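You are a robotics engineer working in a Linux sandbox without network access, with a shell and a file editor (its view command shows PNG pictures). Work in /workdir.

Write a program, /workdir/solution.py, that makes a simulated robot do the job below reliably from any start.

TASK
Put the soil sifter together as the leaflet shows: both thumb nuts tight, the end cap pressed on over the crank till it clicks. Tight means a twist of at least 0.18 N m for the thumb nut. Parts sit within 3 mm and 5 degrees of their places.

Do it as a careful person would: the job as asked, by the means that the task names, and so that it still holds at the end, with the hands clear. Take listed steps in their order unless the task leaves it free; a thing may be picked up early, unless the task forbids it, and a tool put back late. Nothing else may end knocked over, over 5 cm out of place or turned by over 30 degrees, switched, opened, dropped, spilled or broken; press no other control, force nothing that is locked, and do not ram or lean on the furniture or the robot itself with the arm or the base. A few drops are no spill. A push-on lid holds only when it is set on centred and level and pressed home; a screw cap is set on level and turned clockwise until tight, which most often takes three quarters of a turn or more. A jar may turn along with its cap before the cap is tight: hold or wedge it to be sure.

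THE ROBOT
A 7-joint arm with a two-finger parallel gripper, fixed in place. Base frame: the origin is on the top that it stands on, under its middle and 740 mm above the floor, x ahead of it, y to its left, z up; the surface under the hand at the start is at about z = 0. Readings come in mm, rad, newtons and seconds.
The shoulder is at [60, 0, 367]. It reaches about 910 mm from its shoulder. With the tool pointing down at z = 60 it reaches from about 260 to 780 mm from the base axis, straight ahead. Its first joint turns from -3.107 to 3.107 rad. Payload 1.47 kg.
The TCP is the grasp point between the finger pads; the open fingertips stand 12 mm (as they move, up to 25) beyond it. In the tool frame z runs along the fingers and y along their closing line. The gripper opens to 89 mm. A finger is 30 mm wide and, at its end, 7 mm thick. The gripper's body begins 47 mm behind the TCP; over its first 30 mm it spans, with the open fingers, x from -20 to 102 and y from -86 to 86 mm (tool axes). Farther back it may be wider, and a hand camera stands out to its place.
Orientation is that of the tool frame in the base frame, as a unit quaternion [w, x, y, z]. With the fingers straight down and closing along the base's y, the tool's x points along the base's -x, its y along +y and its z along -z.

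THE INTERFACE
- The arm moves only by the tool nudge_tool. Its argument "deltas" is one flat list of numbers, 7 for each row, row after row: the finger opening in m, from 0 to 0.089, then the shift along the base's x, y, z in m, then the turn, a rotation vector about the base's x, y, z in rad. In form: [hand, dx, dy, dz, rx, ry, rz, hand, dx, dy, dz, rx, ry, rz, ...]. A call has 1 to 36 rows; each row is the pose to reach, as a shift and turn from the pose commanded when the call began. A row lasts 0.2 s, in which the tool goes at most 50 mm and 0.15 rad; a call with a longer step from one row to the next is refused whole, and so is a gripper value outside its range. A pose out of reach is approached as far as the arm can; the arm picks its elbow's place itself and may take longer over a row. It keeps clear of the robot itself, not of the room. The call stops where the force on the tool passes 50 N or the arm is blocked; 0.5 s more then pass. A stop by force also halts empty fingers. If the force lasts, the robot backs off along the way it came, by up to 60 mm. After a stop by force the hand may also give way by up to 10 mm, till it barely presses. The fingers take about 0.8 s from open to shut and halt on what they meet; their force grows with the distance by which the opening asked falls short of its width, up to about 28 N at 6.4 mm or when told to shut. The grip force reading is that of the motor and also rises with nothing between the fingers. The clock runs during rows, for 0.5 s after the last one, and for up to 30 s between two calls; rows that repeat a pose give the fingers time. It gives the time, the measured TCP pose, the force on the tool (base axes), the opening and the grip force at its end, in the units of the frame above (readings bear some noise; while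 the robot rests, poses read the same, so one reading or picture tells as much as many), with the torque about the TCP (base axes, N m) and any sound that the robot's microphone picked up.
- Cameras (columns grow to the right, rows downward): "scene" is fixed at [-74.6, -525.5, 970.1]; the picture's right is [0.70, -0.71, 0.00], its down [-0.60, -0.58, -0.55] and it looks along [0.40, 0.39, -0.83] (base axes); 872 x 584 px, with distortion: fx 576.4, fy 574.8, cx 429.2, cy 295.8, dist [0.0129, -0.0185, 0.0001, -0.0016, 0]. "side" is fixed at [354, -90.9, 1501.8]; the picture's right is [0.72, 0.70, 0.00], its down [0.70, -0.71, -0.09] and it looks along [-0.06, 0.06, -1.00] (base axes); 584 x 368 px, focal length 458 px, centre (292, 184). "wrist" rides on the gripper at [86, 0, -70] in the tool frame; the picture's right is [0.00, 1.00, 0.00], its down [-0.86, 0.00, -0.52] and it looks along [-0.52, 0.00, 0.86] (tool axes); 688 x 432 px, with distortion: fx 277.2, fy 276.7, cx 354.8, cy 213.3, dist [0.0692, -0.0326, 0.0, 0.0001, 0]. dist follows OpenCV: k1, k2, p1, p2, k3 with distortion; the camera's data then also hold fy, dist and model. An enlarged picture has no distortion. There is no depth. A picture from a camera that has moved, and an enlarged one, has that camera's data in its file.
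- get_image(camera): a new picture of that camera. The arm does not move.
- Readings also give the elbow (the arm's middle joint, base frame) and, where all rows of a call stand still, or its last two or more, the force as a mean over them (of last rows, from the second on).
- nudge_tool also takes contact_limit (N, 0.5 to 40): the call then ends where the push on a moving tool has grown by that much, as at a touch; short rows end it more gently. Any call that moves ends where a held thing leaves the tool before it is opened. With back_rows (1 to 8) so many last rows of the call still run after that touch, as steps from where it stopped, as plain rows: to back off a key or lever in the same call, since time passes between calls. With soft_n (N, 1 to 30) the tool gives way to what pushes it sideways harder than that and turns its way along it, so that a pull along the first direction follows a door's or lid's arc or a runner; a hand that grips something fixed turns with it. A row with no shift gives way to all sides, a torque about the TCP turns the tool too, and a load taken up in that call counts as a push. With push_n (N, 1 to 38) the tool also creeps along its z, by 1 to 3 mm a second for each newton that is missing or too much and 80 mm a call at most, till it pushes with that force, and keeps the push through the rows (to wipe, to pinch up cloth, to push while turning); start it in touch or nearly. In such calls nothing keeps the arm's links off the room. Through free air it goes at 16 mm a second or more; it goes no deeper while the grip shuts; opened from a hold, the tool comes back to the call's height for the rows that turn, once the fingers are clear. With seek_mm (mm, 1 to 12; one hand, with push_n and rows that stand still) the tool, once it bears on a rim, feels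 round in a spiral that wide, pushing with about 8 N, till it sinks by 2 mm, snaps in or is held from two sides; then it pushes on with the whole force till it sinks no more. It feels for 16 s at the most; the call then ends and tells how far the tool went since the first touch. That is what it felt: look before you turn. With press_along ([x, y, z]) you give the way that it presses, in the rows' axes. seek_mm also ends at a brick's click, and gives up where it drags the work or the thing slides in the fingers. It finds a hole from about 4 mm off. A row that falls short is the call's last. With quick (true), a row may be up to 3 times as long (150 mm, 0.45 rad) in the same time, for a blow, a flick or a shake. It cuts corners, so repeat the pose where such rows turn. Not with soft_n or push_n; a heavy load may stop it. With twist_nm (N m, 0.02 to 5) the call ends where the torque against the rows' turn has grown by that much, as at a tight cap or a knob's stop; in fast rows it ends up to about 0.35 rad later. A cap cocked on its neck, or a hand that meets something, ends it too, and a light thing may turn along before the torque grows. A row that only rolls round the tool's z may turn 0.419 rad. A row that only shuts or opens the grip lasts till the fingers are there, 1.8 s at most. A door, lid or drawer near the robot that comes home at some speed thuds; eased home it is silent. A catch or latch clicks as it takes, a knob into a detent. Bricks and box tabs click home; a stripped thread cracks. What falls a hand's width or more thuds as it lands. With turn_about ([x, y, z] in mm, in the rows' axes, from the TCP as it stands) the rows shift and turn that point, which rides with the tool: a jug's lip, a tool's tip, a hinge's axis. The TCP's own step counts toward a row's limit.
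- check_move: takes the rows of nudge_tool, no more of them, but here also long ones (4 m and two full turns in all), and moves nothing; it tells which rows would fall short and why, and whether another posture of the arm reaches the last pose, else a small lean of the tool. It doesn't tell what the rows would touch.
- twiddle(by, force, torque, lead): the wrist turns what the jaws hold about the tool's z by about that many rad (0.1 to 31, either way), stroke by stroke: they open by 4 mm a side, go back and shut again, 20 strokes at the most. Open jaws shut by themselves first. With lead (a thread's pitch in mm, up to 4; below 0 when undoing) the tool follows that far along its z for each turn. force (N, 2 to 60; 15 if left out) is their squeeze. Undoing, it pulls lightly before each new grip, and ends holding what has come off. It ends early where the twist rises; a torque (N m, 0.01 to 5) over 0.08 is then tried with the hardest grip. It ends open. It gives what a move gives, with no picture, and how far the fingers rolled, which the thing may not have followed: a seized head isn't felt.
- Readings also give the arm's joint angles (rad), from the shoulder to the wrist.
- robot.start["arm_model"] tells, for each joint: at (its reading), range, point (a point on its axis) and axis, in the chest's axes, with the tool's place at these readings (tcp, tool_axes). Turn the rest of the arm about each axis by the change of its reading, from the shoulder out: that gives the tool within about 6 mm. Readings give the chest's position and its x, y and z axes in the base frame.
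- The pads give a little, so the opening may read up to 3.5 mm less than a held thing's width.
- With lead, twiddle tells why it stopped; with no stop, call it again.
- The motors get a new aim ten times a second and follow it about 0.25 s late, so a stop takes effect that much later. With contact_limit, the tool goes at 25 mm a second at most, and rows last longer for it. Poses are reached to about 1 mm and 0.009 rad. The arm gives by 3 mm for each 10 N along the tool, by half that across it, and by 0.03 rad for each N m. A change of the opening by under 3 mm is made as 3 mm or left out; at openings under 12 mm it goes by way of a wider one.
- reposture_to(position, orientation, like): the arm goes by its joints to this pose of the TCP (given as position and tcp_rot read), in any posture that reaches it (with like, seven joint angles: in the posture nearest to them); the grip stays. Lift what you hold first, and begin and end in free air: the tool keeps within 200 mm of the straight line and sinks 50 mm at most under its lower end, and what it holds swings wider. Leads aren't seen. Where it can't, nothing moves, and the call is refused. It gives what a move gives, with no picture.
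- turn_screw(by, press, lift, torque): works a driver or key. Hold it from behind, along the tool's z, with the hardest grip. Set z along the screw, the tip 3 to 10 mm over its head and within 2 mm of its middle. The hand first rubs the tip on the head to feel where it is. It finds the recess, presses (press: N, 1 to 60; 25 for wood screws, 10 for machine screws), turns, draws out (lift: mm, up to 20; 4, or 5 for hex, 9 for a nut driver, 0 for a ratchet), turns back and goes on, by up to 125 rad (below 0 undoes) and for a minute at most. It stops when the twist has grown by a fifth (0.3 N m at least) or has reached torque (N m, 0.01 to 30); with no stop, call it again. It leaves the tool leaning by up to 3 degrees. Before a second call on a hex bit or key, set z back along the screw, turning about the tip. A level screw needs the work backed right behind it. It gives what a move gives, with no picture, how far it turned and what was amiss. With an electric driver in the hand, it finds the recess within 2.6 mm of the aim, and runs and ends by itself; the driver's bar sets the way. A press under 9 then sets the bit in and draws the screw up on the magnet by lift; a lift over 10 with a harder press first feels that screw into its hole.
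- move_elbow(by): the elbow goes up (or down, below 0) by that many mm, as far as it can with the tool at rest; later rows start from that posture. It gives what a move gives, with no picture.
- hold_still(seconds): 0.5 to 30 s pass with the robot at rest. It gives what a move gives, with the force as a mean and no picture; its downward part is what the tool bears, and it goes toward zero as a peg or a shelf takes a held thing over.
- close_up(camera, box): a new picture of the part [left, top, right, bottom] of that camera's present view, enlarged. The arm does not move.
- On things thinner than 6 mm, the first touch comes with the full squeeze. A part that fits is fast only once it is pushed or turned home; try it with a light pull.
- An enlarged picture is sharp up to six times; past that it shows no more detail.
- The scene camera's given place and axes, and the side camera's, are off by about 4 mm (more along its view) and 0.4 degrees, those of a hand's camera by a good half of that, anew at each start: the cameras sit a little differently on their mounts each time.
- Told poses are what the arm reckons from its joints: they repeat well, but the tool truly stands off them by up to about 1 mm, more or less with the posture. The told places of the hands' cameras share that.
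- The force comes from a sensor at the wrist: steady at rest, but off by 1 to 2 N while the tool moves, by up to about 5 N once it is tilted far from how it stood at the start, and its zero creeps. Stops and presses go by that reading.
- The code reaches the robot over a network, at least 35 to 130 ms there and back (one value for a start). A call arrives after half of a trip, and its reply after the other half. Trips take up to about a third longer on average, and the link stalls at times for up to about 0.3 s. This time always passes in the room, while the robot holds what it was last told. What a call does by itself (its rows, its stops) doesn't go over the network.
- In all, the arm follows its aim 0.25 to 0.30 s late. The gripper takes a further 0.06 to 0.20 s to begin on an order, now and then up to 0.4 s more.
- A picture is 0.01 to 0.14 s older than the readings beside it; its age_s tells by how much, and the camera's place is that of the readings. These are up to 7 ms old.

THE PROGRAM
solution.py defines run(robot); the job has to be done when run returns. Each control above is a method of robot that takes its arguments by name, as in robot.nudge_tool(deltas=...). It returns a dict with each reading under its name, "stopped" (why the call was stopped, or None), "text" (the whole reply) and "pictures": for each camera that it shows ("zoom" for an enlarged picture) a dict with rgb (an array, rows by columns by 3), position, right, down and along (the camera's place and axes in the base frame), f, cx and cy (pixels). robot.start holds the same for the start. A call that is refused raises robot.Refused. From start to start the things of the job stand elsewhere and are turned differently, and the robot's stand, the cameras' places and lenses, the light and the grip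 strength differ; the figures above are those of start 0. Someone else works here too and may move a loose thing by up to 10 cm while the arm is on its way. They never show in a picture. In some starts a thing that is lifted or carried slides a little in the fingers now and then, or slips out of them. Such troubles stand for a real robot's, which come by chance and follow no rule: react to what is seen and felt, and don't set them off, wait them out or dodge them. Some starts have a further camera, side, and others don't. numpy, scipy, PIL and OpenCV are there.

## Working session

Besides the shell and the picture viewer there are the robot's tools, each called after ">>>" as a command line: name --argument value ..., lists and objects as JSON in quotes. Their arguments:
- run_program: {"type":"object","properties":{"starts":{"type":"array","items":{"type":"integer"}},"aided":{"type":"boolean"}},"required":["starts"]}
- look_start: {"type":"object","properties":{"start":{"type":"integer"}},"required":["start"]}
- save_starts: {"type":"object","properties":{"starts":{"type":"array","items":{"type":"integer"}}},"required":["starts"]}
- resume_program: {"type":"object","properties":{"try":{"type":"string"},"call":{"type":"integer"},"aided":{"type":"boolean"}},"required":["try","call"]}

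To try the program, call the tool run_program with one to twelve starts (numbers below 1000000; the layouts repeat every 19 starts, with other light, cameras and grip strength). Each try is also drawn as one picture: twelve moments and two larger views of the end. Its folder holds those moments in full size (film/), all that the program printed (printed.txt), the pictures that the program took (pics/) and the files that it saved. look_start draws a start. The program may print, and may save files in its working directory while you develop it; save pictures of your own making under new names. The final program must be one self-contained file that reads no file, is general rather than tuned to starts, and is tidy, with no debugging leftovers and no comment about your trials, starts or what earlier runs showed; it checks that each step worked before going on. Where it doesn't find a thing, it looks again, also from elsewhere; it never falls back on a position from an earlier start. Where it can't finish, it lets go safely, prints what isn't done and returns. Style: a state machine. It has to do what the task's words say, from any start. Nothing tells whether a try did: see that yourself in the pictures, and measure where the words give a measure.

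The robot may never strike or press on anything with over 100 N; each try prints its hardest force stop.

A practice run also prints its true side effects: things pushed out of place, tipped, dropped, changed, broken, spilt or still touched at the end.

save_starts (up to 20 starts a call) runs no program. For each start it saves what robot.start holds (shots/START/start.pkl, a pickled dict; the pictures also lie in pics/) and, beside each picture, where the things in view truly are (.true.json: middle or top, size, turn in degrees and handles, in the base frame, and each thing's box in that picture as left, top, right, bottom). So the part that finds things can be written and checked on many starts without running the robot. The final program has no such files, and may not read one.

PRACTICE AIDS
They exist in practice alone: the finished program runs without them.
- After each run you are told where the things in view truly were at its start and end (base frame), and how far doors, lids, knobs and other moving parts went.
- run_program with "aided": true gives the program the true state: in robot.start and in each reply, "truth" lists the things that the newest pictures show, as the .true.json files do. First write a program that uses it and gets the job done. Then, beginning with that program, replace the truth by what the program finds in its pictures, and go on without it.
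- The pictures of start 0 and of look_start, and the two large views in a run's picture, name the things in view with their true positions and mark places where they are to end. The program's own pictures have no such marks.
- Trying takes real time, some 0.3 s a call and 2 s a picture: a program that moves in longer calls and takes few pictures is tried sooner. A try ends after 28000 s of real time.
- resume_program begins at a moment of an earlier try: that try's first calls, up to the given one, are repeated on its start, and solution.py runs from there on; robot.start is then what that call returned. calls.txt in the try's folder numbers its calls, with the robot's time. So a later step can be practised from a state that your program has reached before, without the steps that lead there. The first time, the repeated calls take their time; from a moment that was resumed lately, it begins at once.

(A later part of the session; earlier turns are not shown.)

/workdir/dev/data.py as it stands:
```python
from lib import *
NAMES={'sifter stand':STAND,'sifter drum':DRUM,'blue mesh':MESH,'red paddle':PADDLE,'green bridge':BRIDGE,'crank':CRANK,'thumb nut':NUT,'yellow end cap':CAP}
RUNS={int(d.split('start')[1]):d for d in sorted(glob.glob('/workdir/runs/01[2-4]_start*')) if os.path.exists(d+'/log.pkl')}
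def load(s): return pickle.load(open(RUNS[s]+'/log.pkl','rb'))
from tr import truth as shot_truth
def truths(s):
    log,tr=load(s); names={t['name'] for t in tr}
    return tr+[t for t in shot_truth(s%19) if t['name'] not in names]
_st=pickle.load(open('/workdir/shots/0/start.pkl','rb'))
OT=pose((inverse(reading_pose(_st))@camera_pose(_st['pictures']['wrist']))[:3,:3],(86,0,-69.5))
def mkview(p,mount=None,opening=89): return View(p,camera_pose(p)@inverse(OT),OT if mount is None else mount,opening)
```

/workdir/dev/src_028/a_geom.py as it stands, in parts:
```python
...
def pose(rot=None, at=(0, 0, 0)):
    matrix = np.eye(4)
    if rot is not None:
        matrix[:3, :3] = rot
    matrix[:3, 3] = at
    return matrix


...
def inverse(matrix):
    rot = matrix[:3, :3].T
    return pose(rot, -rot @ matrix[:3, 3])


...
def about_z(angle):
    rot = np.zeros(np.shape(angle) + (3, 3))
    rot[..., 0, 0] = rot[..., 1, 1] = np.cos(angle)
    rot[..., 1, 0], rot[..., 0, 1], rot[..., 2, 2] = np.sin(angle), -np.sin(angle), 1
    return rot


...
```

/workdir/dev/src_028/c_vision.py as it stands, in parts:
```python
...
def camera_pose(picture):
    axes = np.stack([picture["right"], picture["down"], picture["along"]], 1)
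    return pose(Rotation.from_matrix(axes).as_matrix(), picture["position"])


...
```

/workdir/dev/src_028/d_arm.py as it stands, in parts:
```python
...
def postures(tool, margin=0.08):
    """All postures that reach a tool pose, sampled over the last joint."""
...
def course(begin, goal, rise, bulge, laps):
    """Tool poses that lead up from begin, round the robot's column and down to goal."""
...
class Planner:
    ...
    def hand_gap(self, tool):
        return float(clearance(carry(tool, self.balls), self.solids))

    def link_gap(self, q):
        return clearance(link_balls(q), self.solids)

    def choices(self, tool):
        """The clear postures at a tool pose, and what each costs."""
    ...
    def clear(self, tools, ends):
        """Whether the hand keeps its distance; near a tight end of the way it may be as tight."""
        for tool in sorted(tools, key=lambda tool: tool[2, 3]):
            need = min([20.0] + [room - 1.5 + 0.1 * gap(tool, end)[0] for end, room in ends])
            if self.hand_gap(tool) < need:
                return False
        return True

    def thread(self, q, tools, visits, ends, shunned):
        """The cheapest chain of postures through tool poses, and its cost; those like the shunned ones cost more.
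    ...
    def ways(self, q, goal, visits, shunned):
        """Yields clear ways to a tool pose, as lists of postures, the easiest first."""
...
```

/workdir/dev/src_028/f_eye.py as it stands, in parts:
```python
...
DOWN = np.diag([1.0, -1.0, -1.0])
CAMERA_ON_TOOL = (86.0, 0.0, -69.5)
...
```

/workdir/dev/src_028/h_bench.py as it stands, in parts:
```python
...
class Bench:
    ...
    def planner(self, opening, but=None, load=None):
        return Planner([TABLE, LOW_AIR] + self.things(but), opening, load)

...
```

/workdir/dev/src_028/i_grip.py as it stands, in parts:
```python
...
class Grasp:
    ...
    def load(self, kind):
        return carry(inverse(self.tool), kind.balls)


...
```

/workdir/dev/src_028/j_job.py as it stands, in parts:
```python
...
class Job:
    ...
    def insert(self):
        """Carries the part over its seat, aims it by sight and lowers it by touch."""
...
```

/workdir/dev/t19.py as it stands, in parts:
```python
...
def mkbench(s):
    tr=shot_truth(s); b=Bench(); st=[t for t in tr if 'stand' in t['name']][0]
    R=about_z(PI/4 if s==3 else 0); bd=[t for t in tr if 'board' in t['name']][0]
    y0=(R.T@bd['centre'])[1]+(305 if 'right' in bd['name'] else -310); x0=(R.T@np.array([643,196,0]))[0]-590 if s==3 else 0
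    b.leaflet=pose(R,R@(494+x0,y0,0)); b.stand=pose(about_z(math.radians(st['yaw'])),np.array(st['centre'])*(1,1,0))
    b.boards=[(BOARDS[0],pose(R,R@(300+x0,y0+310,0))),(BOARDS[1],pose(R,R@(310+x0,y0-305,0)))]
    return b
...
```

```bash
cd /workdir && for s in 107 108 96; do echo "=== $s"; sed -n '/PRESS/,$p' runs/028_start$s/log.txt | grep -E "TRUTH|STRAIGHTEN|nudge" | cut -c1-215 | awk '/nudge/{n++; if(n%2==0) next} {print}' | sed 's/\[0\. 0\. 0\.\]//; s/ Tz.*//' | head -42; done
```

```text
=== 107
[ 973.8 #602]      nudge [-0.56  0.01 -1.3 ]  pos [333.1, -78.4, 195.9] F [-4.31, -0.35, 24.65]
[ 981.8 #611]   TRUTH stand [332, -78, 68] y149 t0 drum [331, -78, 84] y-91 t0 paddle [332, -78, 121] y-31 t1 bridge [332, -79, 123] y-31 t0 crank [347, -52, 159] y59 t4 cap [332, -77, 163] y-24 t1 drum [-0.5 -0.1]
[ 981.8 #611] STRAIGHTEN end cap q [-0.1 -0.6 -0.2  2.8 -0.1  1.  -1.2] real 1928
[ 989.9 #616]      nudge [  1.38  -0.09 -45.11] [-0. -0.  0.] pos [332.2, -76.1, 184.8] F [-0.34, -0.01, 0.11]
[ 992.1 #618]      nudge [-0.31 -0.51 -0.  ]  pos [329.9, -80.4, 185.0] F [-0.1, -0.08, 0.19]
[ 994.4 #620]      nudge [-0.31 -0.51 -0.  ]  pos [329.0, -82.1, 184.7] F [0.04, -0.25, 0.21]
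[ 996.8 #622]      nudge [-0.31 -0.51 -0.  ]  pos [327.7, -83.0, 184.8] F [-0.15, -0.05, 0.12]
[ 999.2 #624]      nudge [-0.31 -0.51 -0.  ]  pos [327.7, -84.2, 184.7] F [0.17, 0.07, 0.25]
[1001.5 #626]      nudge [-0.31 -0.51 -0.  ]  pos [327.2, -84.6, 184.8] F [0.5, 0.57, 0.26]
[1003.9 #628]      nudge [-0.31 -0.51 -0.  ]  pos [326.7, -85.8, 185.4] F [1.5, 2.34, 0.85]
[1006.3 #630]      nudge [-0.31 -0.51 -0.  ]  pos [326.4, -86.1, 185.6] F [1.71, 2.1, 0.58]
[1008.9 #632]      nudge [3.74 6.21 0.  ]  pos [329.3, -80.7, 185.2] F [-0.4, -0.1, 0.1]
[1010.3 #633]   TRUTH stand [332, -78, 68] y149 t0 drum [331, -78, 84] y-91 t0 paddle [332, -78, 121] y-31 t1 bridge [332, -79, 123] y-31 t0 crank [347, -52, 159] y59 t4 cap [332, -77, 163] y-24 t1 drum [-0.7  0.1]
[1015.2 #640]   TRUTH stand [332, -78, 68] y149 t0 drum [332, -78, 84] y-91 t0 paddle [332, -78, 121] y-27 t1 bridge [332, -79, 123] y-31 t0 crank [345, -51, 159] y62 t4 cap [332, -77, 163] y-20 t1 drum [-0.7  0.1]
[1015.2 #640] STRAIGHTEN end cap q [-0.3 -0.6 -0.   2.8 -0.   0.9  0.3] real 1998
[1018.0 #643]      nudge  [0. 0. 0.] pos [329.3, -81.8, 255.5] F [-0.19, -0.07, -0.08]
[1022.8 #646]      nudge [-2.58 -4.28  0.  ]  pos [329.7, -81.5, 184.6] F [-0.5, -0.1, 0.3]
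[1025.1 #648]      nudge [-0.31 -0.51  0.  ]  pos [328.9, -81.9, 184.4] F [-0.44, 0.07, 0.09]
[1027.5 #650]      nudge [-0.31 -0.51  0.  ]  pos [328.6, -83.2, 184.5] F [-0.42, 0.32, 0.1]
[1029.9 #652]      nudge [-0.31 -0.51  0.  ]  pos [328.1, -83.8, 184.4] F [-0.55, 0.14, 0.1]
[1032.2 #654]      nudge [-0.31 -0.51  0.  ]  pos [327.9, -85.4, 184.6] F [-0.13, 0.81, 0.58]
[1034.6 #656]      nudge [-0.31 -0.51  0.  ]  pos [326.7, -86.1, 185.1] F [0.92, 1.63, 0.73]
[1037.0 #658]      nudge [-0.31 -0.51  0.  ]  pos [326.6, -87.1, 185.3] F [1.11, 2.22, 1.02]
[1039.9 #660]      nudge [ 0.  0. 70.]  pos [329.2, -81.7, 255.2] F [-0.3, 0.0, -0.1]
[1039.9 #660]   TRUTH stand [332, -78, 68] y149 t0 drum [332, -78, 84] y-91 t0 paddle [332, -78, 121] y-27 t1 bridge [332, -79, 123] y-31 t0 crank [345, -51, 159] y62 t4 cap [332, -77, 163] y-20 t1 drum [-0.3  0.4]
[1044.8 #667]   TRUTH stand [332, -78, 68] y149 t0 drum [332, -78, 84] y-91 t0 paddle [332, -78, 121] y-26 t1 bridge [332, -79, 123] y-31 t0 crank [345, -51, 159] y64 t4 cap [332, -77, 163] y-18 t1 drum [-0.3  0.4]
[1044.8 #667] STRAIGHTEN end cap q [-0.3 -0.6 -0.   2.8 -0.   0.9  0.3] real 2055
[1051.2 #672]      nudge [  1.76  -1.11 -45.08] [-0. -0. -0.] pos [332.1, -77.1, 185.1] F [-0.25, 0.15, 0.28]
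[1053.4 #674]      nudge [-0.31 -0.51 -0.  ]  pos [329.7, -82.8, 185.1] F [-0.29, 0.16, 0.26]
[1055.8 #676]      nudge [-0.31 -0.51 -0.  ]  pos [329.7, -82.7, 185.1] F [-0.31, 0.28, 0.23]
[1058.2 #678]      nudge [-0.31 -0.51 -0.  ]  pos [328.4, -84.8, 185.1] F [-0.31, 0.62, 0.33]
[1060.5 #680]      nudge [-0.31 -0.51 -0.  ]  pos [327.8, -85.0, 185.2] F [0.13, 0.83, 0.52]
[1062.9 #682]      nudge [-0.31 -0.51 -0.  ]  pos [327.7, -86.4, 185.3] F [0.47, 1.64, 0.84]
[1065.3 #684]      nudge [-0.31 -0.51 -0.  ]  pos [327.0, -86.6, 185.6] F [0.96, 1.88, 1.03]
[1068.0 #686]      nudge [ 0.  0. 70.]  pos [330.3, -81.5, 254.8] F [-0.5, 0.4, 0.0]
[1068.0 #686]   TRUTH stand [332, -78, 68] y149 t0 drum [332, -78, 84] y-91 t0 paddle [332, -78, 121] y-26 t1 bridge [332, -79, 123] y-31 t0 crank [345, -51, 159] y64 t4 cap [332, -77, 163] y-18 t1 drum [-0.4  0.4]
[1073.0 #693]   TRUTH stand [332, -78, 68] y149 t0 drum [332, -78, 84] y-91 t0 paddle [332, -78, 121] y-25 t1 bridge [332, -79, 123] y-31 t0 crank [344, -51, 159] y65 t4 cap [332, -77, 163] y-18 t1 drum [-0.4  0.4]
[1073.0 #693] STRAIGHTEN end cap q [-0.3 -0.6 -0.   2.8 -0.   0.9  0.3] real 2118
[1079.3 #698]      nudge [  0.99  -1.04 -45.79]  pos [331.2, -77.2, 184.4] F [-0.32, 0.24, 0.11]
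[1081.5 #700]      nudge [-0.31 -0.52  0.  ]  pos [329.0, -81.4, 184.2] F [-0.42, 0.23, 0.31]
[1083.9 #702]      nudge [-0.31 -0.52  0.  ]  pos [328.6, -82.7, 184.2] F [-0.29, 0.32, 0.05]
[1086.3 #704]      nudge [-0.31 -0.52  0.  ]  pos [327.7, -83.3, 184.2] F [-0.37, 0.38, 0.14]
=== 108
[ 981.6 #580]      nudge [-0.25  0.22 -1.3 ]  pos [313.9, -163.6, 195.4] F [-1.91, 1.57, 18.42]
[ 989.2 #589]   TRUTH stand [314, -164, 68] y89 t0 drum [314, -164, 84] y149 t0 paddle [313, -164, 121] y-91 t2 bridge [314, -163, 123] y89 t0 crank [283, -163, 159] y179 t4 cap [312, -163, 164] y-68 t2 drum [-0.6  
[ 989.2 #589] STRAIGHTEN end cap q [-0.4 -0.5 -0.1  2.7 -0.1  0.9 -0.5] real 1940
[ 997.4 #594]      nudge [ -0.7   -0.82 -44.77] [ 0. -0. -0.] pos [312.7, -163.6, 185.4] F [0.25, -0.39, 0.67]
[ 999.6 #596]      nudge [ 0.6  -0.01 -0.  ]  pos [317.7, -163.9, 185.7] F [0.11, -0.36, 0.62]
[1002.0 #598]      nudge [ 0.6  -0.01 -0.  ]  pos [318.6, -164.1, 185.7] F [0.07, -0.3, 0.71]
[1004.5 #600]      nudge [ 0.6  -0.01 -0.  ]  pos [320.1, -163.4, 185.7] F [0.11, -0.33, 0.73]
[1006.9 #602]      nudge [ 0.6  -0.01 -0.  ]  pos [321.9, -164.0, 185.6] F [-0.62, -0.3, 0.68]
[1009.4 #604]      nudge [ 0.6  -0.01 -0.  ]  pos [322.2, -164.0, 185.3] F [-1.38, 0.03, 0.99]
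[1011.8 #606]      nudge [ 0.6  -0.01 -0.  ]  pos [324.1, -163.5, 186.0] F [-2.21, 0.02, 1.75]
[1014.6 #608]      nudge [ 0.  0. 70.]  pos [317.1, -163.6, 255.6] F [0.3, -0.5, 0.4]
[1014.6 #608]   TRUTH stand [314, -164, 68] y89 t0 drum [314, -164, 84] y149 t0 paddle [313, -164, 121] y-91 t2 bridge [314, -163, 123] y89 t0 crank [283, -163, 159] y179 t4 cap [312, -163, 164] y-68 t2 drum [-0.   
[1019.7 #615]   TRUTH stand [314, -164, 68] y89 t0 drum [314, -164, 84] y149 t0 paddle [313, -163, 121] y-90 t2 bridge [314, -163, 123] y89 t0 crank [283, -163, 159] y-180 t5 cap [312, -163, 164] y-67 t2 drum [-0.  
[1019.7 #615] STRAIGHTEN end cap q [-0.5 -0.5 -0.1  2.7 -0.   0.9  1. ] real 1998
[1026.2 #620]      nudge [ -0.98  -1.34 -45.37] [-0. -0. -0.] pos [311.5, -163.7, 184.7] F [0.23, -0.41, 0.66]
[1028.5 #622]      nudge [ 0.6  -0.01 -0.  ]  pos [317.2, -163.6, 184.4] F [-0.09, -0.47, 0.59]
[1030.9 #624]      nudge [ 0.6  -0.01 -0.  ]  pos [318.1, -163.6, 184.4] F [0.15, -0.53, 0.55]
[1033.3 #626]      nudge [ 0.6  -0.01 -0.  ]  pos [320.0, -164.4, 184.4] F [0.03, -0.41, 0.51]
[1035.8 #628]      nudge [ 0.6  -0.01 -0.  ]  pos [321.1, -163.6, 184.5] F [0.0, -0.24, 0.67]
[1038.2 #630]      nudge [ 0.6  -0.01 -0.  ]  pos [322.2, -163.8, 184.5] F [-0.61, -0.37, 0.88]
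[1040.6 #632]      nudge [ 0.6  -0.01 -0.  ]  pos [322.7, -164.2, 184.4] F [-1.44, 0.11, 1.28]
[1043.1 #634]      nudge [ 0.6  -0.01 -0.  ]  pos [324.2, -164.3, 184.5] F [-2.39, 0.14, 1.84]
[1045.7 #636]      nudge [-7.92  0.15  0.  ]  pos [317.2, -163.8, 185.0] F [0.2, -0.4, 1.0]
[1047.1 #637]   TRUTH stand [314, -164, 68] y89 t0 drum [314, -164, 84] y149 t0 paddle [313, -163, 121] y-90 t2 bridge [314, -163, 123] y89 t0 crank [283, -163, 159] y-180 t5 cap [312, -163, 164] y-67 t2 drum [-0.1 
[1052.2 #644]   TRUTH stand [314, -164, 68] y89 t0 drum [314, -164, 84] y149 t0 paddle [313, -164, 121] y-87 t1 bridge [314, -163, 123] y89 t0 crank [283, -165, 159] y-177 t4 cap [312, -164, 164] y-64 t2 drum [-0.1 
[1052.2 #644] STRAIGHTEN end cap q [-0.5 -0.5 -0.1  2.7 -0.   0.9  1.1] real 2074
[1055.2 #647]      nudge  [0. 0. 0.] pos [317.1, -163.5, 254.8] F [0.27, -0.36, 0.56]
[1060.0 #650]      nudge [ 5.   -0.09 -0.01]  pos [316.6, -163.7, 185.3] F [0.1, -0.3, 0.7]
[1062.5 #652]      nudge [ 0.6  -0.01 -0.  ]  pos [318.1, -163.9, 185.4] F [0.06, -0.16, 0.67]
[1064.9 #654]      nudge [ 0.6  -0.01 -0.  ]  pos [319.3, -163.1, 185.3] F [0.13, -0.4, 0.56]
[1067.3 #656]      nudge [ 0.6  -0.01 -0.  ]  pos [320.2, -163.4, 185.2] F [0.1, -0.5, 0.67]
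[1069.8 #658]      nudge [ 0.6  -0.01 -0.  ]  pos [321.0, -163.8, 185.2] F [-0.28, -0.49, 0.65]
[1072.2 #660]      nudge [ 0.6  -0.01 -0.  ]  pos [322.8, -163.5, 185.4] F [-0.69, -0.43, 0.96]
[1074.6 #662]      nudge [ 0.6  -0.01 -0.  ]  pos [323.6, -163.6, 185.2] F [-1.43, -0.15, 1.06]
[1077.1 #664]      nudge [ 0.6  -0.01 -0.  ]  pos [324.5, -163.8, 185.7] F [-2.67, 0.21, 1.52]
[1079.5 #666]      nudge [ 0.6  -0.01 -0.  ]  pos [325.0, -164.0, 185.9] F [-3.57, 0.26, 2.56]
[1082.3 #668]      nudge [ 0.  0. 70.]  pos [318.3, -163.3, 255.1] F [0.3, -0.5, 0.7]
[1082.3 #668]   TRUTH stand [314, -164, 68] y89 t0 drum [314, -164, 84] y149 t0 paddle [313, -164, 121] y-87 t1 bridge [314, -163, 123] y89 t0 crank [283, -165, 159] y-177 t4 cap [312, -164, 164] y-64 t2 drum [-0.2 
[1087.4 #675]   TRUTH stand [314, -164, 68] y89 t0 drum [313, -164, 84] y149 t0 paddle [313, -164, 121] y-85 t1 bridge [314, -163, 123] y89 t0 crank [284, -166, 160] y-175 t3 cap [313, -164, 163] y-62 t1 drum [-0.2 
[1087.4 #675] STRAIGHTEN end cap q [-0.5 -0.5 -0.1  2.7 -0.   0.9  1.1] real 2175
[1088.5 #677]   TRUTH stand [314, -164, 68] y89 t0 drum [313, -164, 84] y149 t0 paddle [313, -164, 121] y-85 t1 bridge [314, -163, 123] y89 t0 crank [284, -166, 160] y-175 t3 cap [313, -164, 163] y-62 t1 drum [-0.4 
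=== 96
[ 990.9 #616]      nudge [-0.25  0.4  -1.3 ]  pos [327.2, -118.1, 195.6] F [-4.59, 2.64, 23.44]
[ 998.8 #625]   TRUTH stand [326, -117, 68] y-24 t0 drum [325, -117, 84] y-143 t0 paddle [325, -118, 121] y-24 t2 bridge [325, -117, 123] y-24 t0 crank [313, -145, 159] y-114 t5 cap [324, -119, 164] y33 t2 drum [-1.
[ 998.8 #625] STRAIGHTEN end cap q [-0.3 -0.6 -0.1  2.8 -0.1  0.9  1.6] real 2198
[1008.2 #632]      nudge [ -0.37  -1.47 -44.65] [ 0.  0. -0.] pos [324.4, -119.1, 185.7] F [-1.21, -0.96, -1.15]
[1010.4 #634]      nudge [ 0.24  0.55 -0.  ]  pos [325.9, -115.1, 185.7] F [-1.14, -1.06, -0.99]
[1012.8 #636]      nudge [ 0.24  0.55 -0.  ]  pos [326.4, -113.7, 185.7] F [-1.11, -1.03, -1.03]
[1015.2 #638]      nudge [ 0.24  0.55 -0.  ]  pos [327.2, -112.2, 185.5] F [-1.18, -1.07, -1.02]
[1017.6 #640]      nudge [ 0.24  0.55 -0.  ]  pos [327.6, -111.0, 185.6] F [-1.23, -1.13, -1.02]
[1020.0 #642]      nudge [ 0.24  0.55 -0.  ]  pos [327.5, -111.0, 185.6] F [-1.25, -1.14, -1.05]
[1022.4 #644]      nudge [ 0.24  0.55 -0.  ]  pos [328.2, -109.8, 185.6] F [-1.18, -1.16, -1.05]
[1024.8 #646]      nudge [ 0.24  0.55 -0.  ]  pos [328.4, -108.6, 185.5] F [-1.93, -2.48, -0.66]
[1027.2 #648]      nudge [ 0.24  0.55 -0.  ]  pos [328.7, -107.4, 185.9] F [-2.32, -3.28, 0.08]
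[1030.0 #650]      nudge [ 0.  0. 70.]  pos [325.5, -114.2, 255.5] F [-1.0, -1.0, -1.0]
[1030.0 #650]   TRUTH stand [326, -117, 68] y-24 t0 drum [325, -117, 84] y-143 t0 paddle [325, -118, 121] y-24 t2 bridge [325, -117, 123] y-24 t0 crank [313, -145, 159] y-114 t5 cap [324, -119, 164] y33 t2 drum [0.9
[1035.0 #657]   TRUTH stand [326, -117, 68] y-24 t0 drum [325, -117, 84] y-143 t0 paddle [325, -117, 122] y-24 t3 bridge [325, -117, 123] y-24 t0 crank [313, -146, 159] y-114 t5 cap [324, -119, 164] y33 t3 drum [0.9
[1035.0 #657] STRAIGHTEN end cap q [-1.2 -0.7  0.8  2.7  0.6  1.1  2.7] real 2269
[1041.4 #662]      nudge [ -0.62  -0.7  -45.13] [ 0. -0. -0.] pos [324.4, -119.3, 184.9] F [-0.92, -1.07, -1.04]
[1043.6 #664]      nudge [ 0.24  0.55 -0.  ]  pos [326.9, -113.4, 184.9] F [-1.16, -0.91, -1.1]
[1046.0 #666]      nudge [ 0.24  0.55 -0.  ]  pos [326.9, -113.4, 184.9] F [-1.14, -1.01, -1.08]
[1048.4 #668]      nudge [ 0.24  0.55 -0.  ]  pos [327.2, -112.4, 184.7] F [-1.21, -1.24, -1.15]
[1050.8 #670]      nudge [ 0.24  0.55 -0.  ]  pos [327.9, -111.0, 184.8] F [-1.25, -1.31, -1.14]
[1053.2 #672]      nudge [ 0.24  0.55 -0.  ]  pos [328.3, -109.6, 184.8] F [-1.23, -1.28, -1.17]
[1055.6 #674]      nudge [ 0.24  0.55 -0.  ]  pos [328.2, -109.6, 184.8] F [-1.26, -1.3, -1.16]
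[1058.0 #676]      nudge [ 0.24  0.55 -0.  ]  pos [328.8, -108.7, 184.8] F [-1.89, -2.74, -0.6]
[1060.4 #678]      nudge [ 0.24  0.55 -0.  ]  pos [329.3, -107.7, 185.3] F [-2.18, -3.6, 0.27]
[1063.0 #680]      nudge [ 0.24  0.55 -0.  ]  pos [329.5, -107.1, 185.5] F [-2.27, -4.35, 0.15]
[1065.8 #682]      nudge [-3.27 -7.46  0.  ]  pos [326.5, -113.0, 184.3] F [-1.1, -1.2, -0.9]
[1067.2 #683]   TRUTH stand [326, -117, 68] y-24 t0 drum [325, -117, 84] y-143 t0 paddle [325, -117, 122] y-24 t3 bridge [325, -117, 123] y-24 t0 crank [313, -146, 159] y-114 t5 cap [324, -119, 164] y33 t3 drum [1.6
[1072.0 #690]   TRUTH stand [326, -117, 68] y-24 t0 drum [325, -117, 84] y-143 t0 paddle [325, -118, 121] y-22 t2 bridge [325, -117, 123] y-24 t0 crank [314, -146, 159] y-112 t4 cap [325, -119, 164] y35 t2 drum [1.6
[1072.0 #690] STRAIGHTEN end cap q [-1.2 -0.7  0.8  2.7  0.6  1.1  2.7] real 2377
[1074.6 #693]      nudge  [0. 0. 0.] pos [326.8, -113.0, 255.1] F [-1.2, -1.15, -1.0]
[1079.4 #696]      nudge [2.   4.58 0.  ]  pos [326.6, -114.1, 185.4] F [-1.2, -1.0, -0.8]
[1081.8 #698]      nudge [0.24 0.55 0.  ]  pos [326.9, -112.8, 185.3] F [-1.25, -1.06, -0.8]
[1084.2 #700]      nudge [0.24 0.55 0.  ]  pos [326.9, -112.9, 185.3] F [-1.35, -1.18, -0.86]
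[1086.6 #702]      nudge [0.24 0.55 0.  ]  pos [327.5, -111.6, 185.6] F [-1.39, -1.25, -0.87]
[1089.0 #704]      nudge [0.24 0.55 0.  ]  pos [328.0, -110.1, 185.4] F [-1.29, -1.31, -0.83]
[1091.4 #706]      nudge [0.24 0.55 0.  ]  pos [328.6, -109.3, 185.3] F [-1.46, -1.7, -0.71]
[1093.8 #708]      nudge [0.24 0.55 0.  ]  pos [328.7, -108.1, 185.5] F [-1.72, -2.21, -0.68]
[1096.2 #710]      nudge [0.24 0.55 0.  ]  pos [329.3, -107.4, 185.7] F [-2.22, -3.36, 0.14]
[1098.6 #712]      nudge [0.24 0.55 0.  ]  pos [329.6, -106.6, 186.1] F [-2.33, -4.11, 0.08]
[1101.0 #714]      nudge [0.24 0.55 0.  ]  pos [329.8, -106.4, 185.9] F [-3.0, -5.12, 1.47]
[1103.4 #716]      nudge [0.24 0.55 0.  ]  pos [329.8, -105.7, 185.9] F [-3.59, -8.08, -0.57]
```

```bash
cd /workdir && cat dev/t27.py; sed -n 1,45p dev/t19.py; sed -n '18,40p' runs/028_start81/log.txt | cut -c1-170; grep -n "" runs/028_start81/calls.txt | sed -n 40,52p; ls runs/028_start81/pics | sed -n 20,36p | tr '\n' ' '
```

```text
import sys; sys.path.insert(0,'dev')
from t19 import *
np.set_printoptions(precision=2,suppress=True,linewidth=200)
b=mkbench(5); b.stand=pose(about_z(math.radians(-91.1)),(275.5,-92,0))
b.parts[0].sits=b.parts[0].seat; part=b.parts[1]
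q=np.array([0.8,0.4,-0.1,2.3,0.1,0.5,0.])
g=Grasp(pose(about_z(0.3)@DOWN,(0,0,7+fingertip(24))),24,50,True)
h=Holds(b,part); cost,turned=h.seating(g); print(cost, heading((b.stand@turned@g.tool)[:3,0]))
for yaw in (None,2.09):
    rest=b.stand@part.seat@turned@g.tool
    if yaw: rest=pose(about_z(yaw)@DOWN,rest[:3,3])
    top=shift(z=152+35-71)@rest; pl=b.planner(24,part,g.load(MESH))
    f,c=pl.choices(top); o=np.argsort(c)
    for i in o[:40:4]: print(f[i],c[i].round(1),pl.reaches(f[i],[rest]),pl.link_gap(f[i]).round())
    for k,way in enumerate(itertools.islice(pl.ways(q,top,[rest],np.zeros((0,7))),3)):
        for w in way: print('   ',k,w,tool_pose(w)[:3,3],awkwardness(w).round(1))
from data import *
def mkbench(s):
    tr=shot_truth(s); b=Bench(); st=[t for t in tr if 'stand' in t['name']][0]
    R=about_z(PI/4 if s==3 else 0); bd=[t for t in tr if 'board' in t['name']][0]
    y0=(R.T@bd['centre'])[1]+(305 if 'right' in bd['name'] else -310); x0=(R.T@np.array([643,196,0]))[0]-590 if s==3 else 0
    b.leaflet=pose(R,R@(494+x0,y0,0)); b.stand=pose(about_z(math.radians(st['yaw'])),np.array(st['centre'])*(1,1,0))
    b.boards=[(BOARDS[0],pose(R,R@(300+x0,y0+310,0))),(BOARDS[1],pose(R,R@(310+x0,y0-305,0)))]
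    return b
def lie(kind,up,yaw,xy,ground):
    P=pose(about_z(yaw)@swing(unit(up),Z))@shift(*-kind.middle); low=apply(P,kind.corners)[:,2].min()
    return shift(xy[0],xy[1],ground-low)@P
def trial(b,kind,P,tag):
    for p in b.parts: p.place=p.sits=None
    part=[p for p in b.parts if p.kind is kind][0]
    for p in b.parts:
        if p is part: break
        p.sits=p.seat
    part.place=P; t0=time.time(); h=Holds(b,part); g=next(h.grasps(),None); t1=time.time()
    if g is None: print(tag,'NO GRASP',f'{t1-t0:.1f}s'); return
    g,slide=g; T=P@g.tool; txt=f'{tag}: {t1-t0:.1f}s direct {g.direct} w {g.width} open {g.opening} lean {math.degrees(angle_between(T[:3,2],-Z)):.0f} camz {T[2,0]:.2f} slide {slide}'
    if not g.direct:
        c,up=h.landing(g.tool[None],g.width); e=next(h.touchdowns(g,T),None)
        if e is None: print(txt,'NO SPOT'); return
        D=h.touchdown(g,*e); Q=D@inverse(g.tool)
        txt+=f' | land cost {c[0]:.1f} part tilt {math.degrees(tilt(Q)):.0f} lean {math.degrees(angle_between(D[:3,2],-Z)):.0f} camz {D[2,0]:.2f} drop {apply(Q,kind.corners)[:,2].min()-9:.1f} at {e[0][:2]} {time.time()-t1:.1f}s'
    print(txt,flush=True)
if __name__=='__main__':
    b=mkbench(0)
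    for yaw in (0.3,2.5):
        trial(b,PADDLE,lie(PADDLE,PADDLE.rests[1],yaw,(406,-353),9),'paddle lying')
        trial(b,NUT,lie(NUT,X,yaw,(282,-505),0),'nut side')
        trial(b,NUT,lie(NUT,-Z,yaw,(382,-505),0),'nut upside')
        trial(b,NUT,lie(NUT,(0.8,0,1),yaw,(382,-505),0),'nut leaning')
        trial(b,CAP,lie(CAP,X,yaw,(458,-496),0),'cap side')
        trial(b,CAP,lie(CAP,-Z,yaw,(492,-499),0),'cap upside')
        trial(b,CRANK,lie(CRANK,Y,yaw,(499,-511),0),'crank side')
        trial(b,CRANK,lie(CRANK,CRANK.rests[0],yaw,(330,-292),9),'crank up')
        trial(b,DRUM,lie(DRUM,Z,yaw,(210,174),9),'drum under plate')
    b=mkbench(3)
    trial(b,CRANK,lie(CRANK,CRANK.rests[0],math.radians(-151),(847,-243),0),'crank far')
    trial(b,NUT,lie(NUT,(0.8,0,1),1,(763,-71),0),'nut far')
    trial(b,CAP,lie(CAP,Z,1,(707,-205),9),'cap far')
    b=mkbench(11)
    for yaw in (0.3,2.5,-1.5):
        trial(b,PADDLE,lie(PADDLE,PADDLE.rests[1],yaw,(301,-686),0),'paddle far lying')
[  70.5 #34] TAKE_STOCK  q [ 0.5 -0.6  0.7  2.8 -0.2  1.3  2.4] real 219
[  85.3 #40]   guess crank half 107 contrast 0.52 at [265. 575.  11.] 3.2s
[  85.3 #40]   locate crank v5 score 0.23 1.5s at [229.5 585.8   6.4] yaw -55.3 tilt 119.3 | err [-111.5 1059.8  -23.6] true yaw -162.0 tilt 8
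[  98.1 #46]   guess crank half 107 contrast 0.55 at [267. 568.  11.] 3.5s
[  98.1 #46]   locate crank v8 score 0.18 2.3s at [220.5 581.4  20.1] yaw -49.3 tilt 18.1 | err [-120.5 1055.4   -9.9] true yaw -162.0 tilt 8
[  98.1 #46]   guess crank half 759 contrast 0.65 at [ 314. -456.   26.] 6.6s
[  98.1 #46]   travel False to [ 339. -387.  146.] 0.9s
[  98.1 #46]   travel False to [ 332. -404.  179.] 0.9s
[  98.1 #46]   travel False to [ 321. -435.  179.] 0.9s
[  98.1 #46]   travel False to [ 265. -438.  176.] 0.8s
[  98.1 #46] SETBACK found no place to look from
[  98.1 #46] RECOVER  q [ 1.1  1.   0.2  1.1 -0.2  1.  -0.1] real 308
[  98.1 #46] SURVEY  q [ 1.1  1.   0.2  1.1 -0.2  1.  -0.1] real 308
[ 115.3 #47]   travel False to [  29. -363.  415.] 1.2s
[ 140.0 #65]   guess stand half 700 contrast 0.69 at [275. -90.  68.] 2.0s
[ 140.0 #65]   locate stand v8 score 0.74 1.1s at [275.8 -92.3  68.2] yaw 89.2 tilt 0.1 | err [-0.2 -0.3  0.2] true yaw 89.0 tilt 0
[ 140.0 #65]   guess board half 620 contrast 0.74 at [ 313. -377.    4.] 0.6s
[ 140.0 #65]   guess board half 620 contrast 0.67 at [301. 200.   4.] 0.6s
[ 140.0 #65]   guess drum half 775 contrast 0.44 at [231. 137.  31.] 0.7s
[ 140.0 #65]   guess mesh half 771 contrast 0.78 at [398. 304.  15.] 0.3s
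[ 140.0 #65]   guess paddle half 775 contrast 0.79 at [ 438. -410.   17.] 3.5s
[ 140.0 #65]   guess bridge half 790 contrast 0.72 at [ 191. -390.   20.] 1.7s
[ 140.0 #65]   guess thumb nut half 743 contrast 0.74 at [ 298. -298.   20.] 4.1s
40:40 85.4 s close_up
41:41 91.5 s reposture_to
42:42 93.9 s reposture_to
43:43 95.7 s reposture_to
44:44 97.0 s reposture_to
45:45 98.1 s hold_still
46:46 98.2 s close_up
47:47 115.3 s nudge_tool
48:48 119.6 s reposture_to
49:49 121.0 s reposture_to
50:50 123.4 s reposture_to
51:51 125.9 s reposture_to
52:52 127.0 s hold_still
027_zoom.png 034_zoom.json 034_zoom.png 040_zoom.json 040_zoom.png 044_zoom.json 044_zoom.png 048_zoom.json 048_zoom.png 056_zoom.json 056_zoom.png 065_zoom.json 065_zoom.png 069_zoom.json 069_zoom.png 072_zoom.json 072_zoom.png 
```

```bash
cd /workdir && cat > dev/t29.py <<'E'
import sys; sys.path.insert(0,'dev')
from t19 import *
import json
np.set_printoptions(precision=2,suppress=True,linewidth=200)
b=mkbench(5); b.stand=pose(about_z(math.radians(-91.1)),(275.5,-92,0))
pic={k:np.array(v) for k,v in json.load(open('runs/028_start81/pics/056_zoom.json')).items()}
p0={k:np.array(v) for k,v in json.load(open('runs/028_start81/pics/000_wrist.json')).items() if k in('position','right','down','along')}
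on=pose(np.diag([-1.,1,-1]).T@camera_pose(p0)[:3,:3],CAMERA_ON_TOOL)
tool=camera_pose(pic)@inverse(on); print(tool)
Q=postures(tool); q=Q[np.abs(Q-[1.1,1.0,0.2,1.1,-0.2,1.0,-0.1]).max(1).argmin()]; print(q)
pl=b.planner(89); print('hand gap',pl.hand_gap(tool),'link',pl.link_gap(q))
goal=pose(about_z(-0.5)@DOWN,(332,-404,179))
print(next(pl.ways(q,goal,[],np.zeros((0,7))),None))
ends=[(t,pl.hand_gap(t)) for t in (tool,goal)]
for rise,bulge in itertools.product((None,0,40,90,160,250),(0,1,1.6)):
    tools=course(tool,goal,rise,bulge,0); ok=pl.clear(tools[:-1],ends)
    print(rise,bulge,ok,[round(pl.hand_gap(t)) for t in tools][:14],[len(pl.choices(t)[0]) for t in tools][:14], pl.thread(q,tools,[],ends,np.zeros((0,7)))[1])
E
python dev/t29.py
```

```text
[[  0.14   0.99  -0.   273.32]
 [  0.99  -0.14  -0.   646.33]
 [ -0.    -0.    -1.   130.61]
 [  0.     0.     0.     1.  ]]
[ 1.12  0.99  0.23  1.13 -0.22  1.05 -0.08]
hand gap 80.0 link 14.432166316176392
None
None 0 False [80, 80, 39, -13, -59, -87, -93, -145, -114, -59, -6, -11, -26, -59] [43, 42, 44, 36, 0, 0, 0, 0, 0, 0, 17, 20, 20, 14] inf
None 1 False [80, 80, 68, 39, 21, 16, 22, 8, 4, 11, 26, 47, 70, 80] [43, 45, 30, 26, 17, 25, 39, 45, 43, 53, 71, 66, 73, 91] 9.720496224160092
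None 1.6 False [80, 80, 79, 59, 50, 54, 68, 64, 68, 80, 80, 80, 80, 80] [43, 44, 26, 18, 40, 48, 59, 58, 64, 57, 86, 101, 111, 116] 27.316279908813556
0 0 False [80, 80, 80, 35, -18, -65, -87, -102, -153, -98, -42, 0, -17, -32] [47, 41, 46, 49, 33, 0, 0, 0, 0, 0, 0, 22, 16, 18] inf
0 1 False [80, 80, 80, 66, 37, 20, 16, 19, 6, 5, 14, 31, 53, 77] [47, 41, 36, 21, 22, 27, 42, 43, 44, 53, 63, 68, 79, 90] 8.964913894572652
0 1.6 False [80, 80, 80, 78, 58, 50, 55, 67, 64, 70, 80, 80, 80, 80] [47, 41, 31, 18, 20, 53, 55, 54, 60, 55, 79, 91, 99, 107] 28.86774171328767
40 0 False [80, 80, 80, 80, 35, -18, -65, -87, -102, -153, -98, -42, 0, -17] [43, 45, 49, 51, 42, 25, 0, 0, 0, 0, 0, 0, 20, 19] inf
40 1 False [80, 80, 80, 80, 66, 37, 20, 16, 19, 6, 5, 14, 31, 53] [43, 45, 49, 34, 22, 22, 34, 42, 45, 45, 52, 60, 76, 82] 9.742221476352054
40 1.6 False [80, 80, 80, 80, 78, 58, 50, 55, 67, 64, 70, 80, 80, 80] [43, 45, 49, 27, 19, 35, 53, 53, 50, 55, 66, 82, 87, 100] 30.867806140966774
90 0 False [80, 80, 80, 80, 80, 35, -18, -65, -87, -102, -153, -98, -42, 0] [43, 47, 52, 49, 49, 40, 28, 0, 0, 0, 0, 0, 0, 35] inf
90 1 False [80, 80, 80, 80, 80, 66, 37, 20, 16, 19, 6, 5, 14, 31] [43, 47, 52, 49, 32, 25, 36, 37, 42, 46, 50, 49, 56, 74] 10.901125467171369
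90 1.6 False [80, 80, 80, 80, 80, 78, 58, 50, 55, 67, 64, 70, 80, 80] [43, 47, 52, 49, 34, 32, 42, 36, 50, 44, 49, 68, 77, 90] 15.65452236119875
160 0 False [80, 80, 80, 80, 80, 80, 80, 35, -18, -65, -87, -102, -153, -98] [43, 47, 52, 49, 53, 30, 44, 38, 29, 0, 0, 0, 0, 0] inf
160 1 False [80, 80, 80, 80, 80, 80, 80, 66, 37, 20, 16, 19, 6, 5] [43, 47, 52, 49, 53, 30, 34, 34, 57, 58, 57, 52, 57, 53] 12.710397790886292
160 1.6 False [80, 80, 80, 80, 80, 80, 80, 78, 58, 50, 55, 67, 64, 70] [43, 47, 52, 49, 53, 30, 32, 47, 62, 51, 44, 44, 54, 70] 16.99351188365179
250 0 False [80, 80, 80, 80, 80, 80, 80, 80, 80, 80, 35, -18, -65, -87] [43, 47, 51, 55, 52, 41, 0, 0, 0, 0, 0, 0, 0, 0] inf
250 1 False [80, 80, 80, 80, 80, 80, 80, 80, 80, 80, 66, 37, 20, 16] [43, 47, 51, 55, 52, 41, 0, 0, 0, 0, 23, 48, 66, 68] inf
250 1.6 True [80, 80, 80, 80, 80, 80, 80, 80, 80, 80, 78, 58, 50, 55] [43, 47, 51, 55, 52, 41, 0, 0, 0, 0, 26, 58, 68, 68] inf
```

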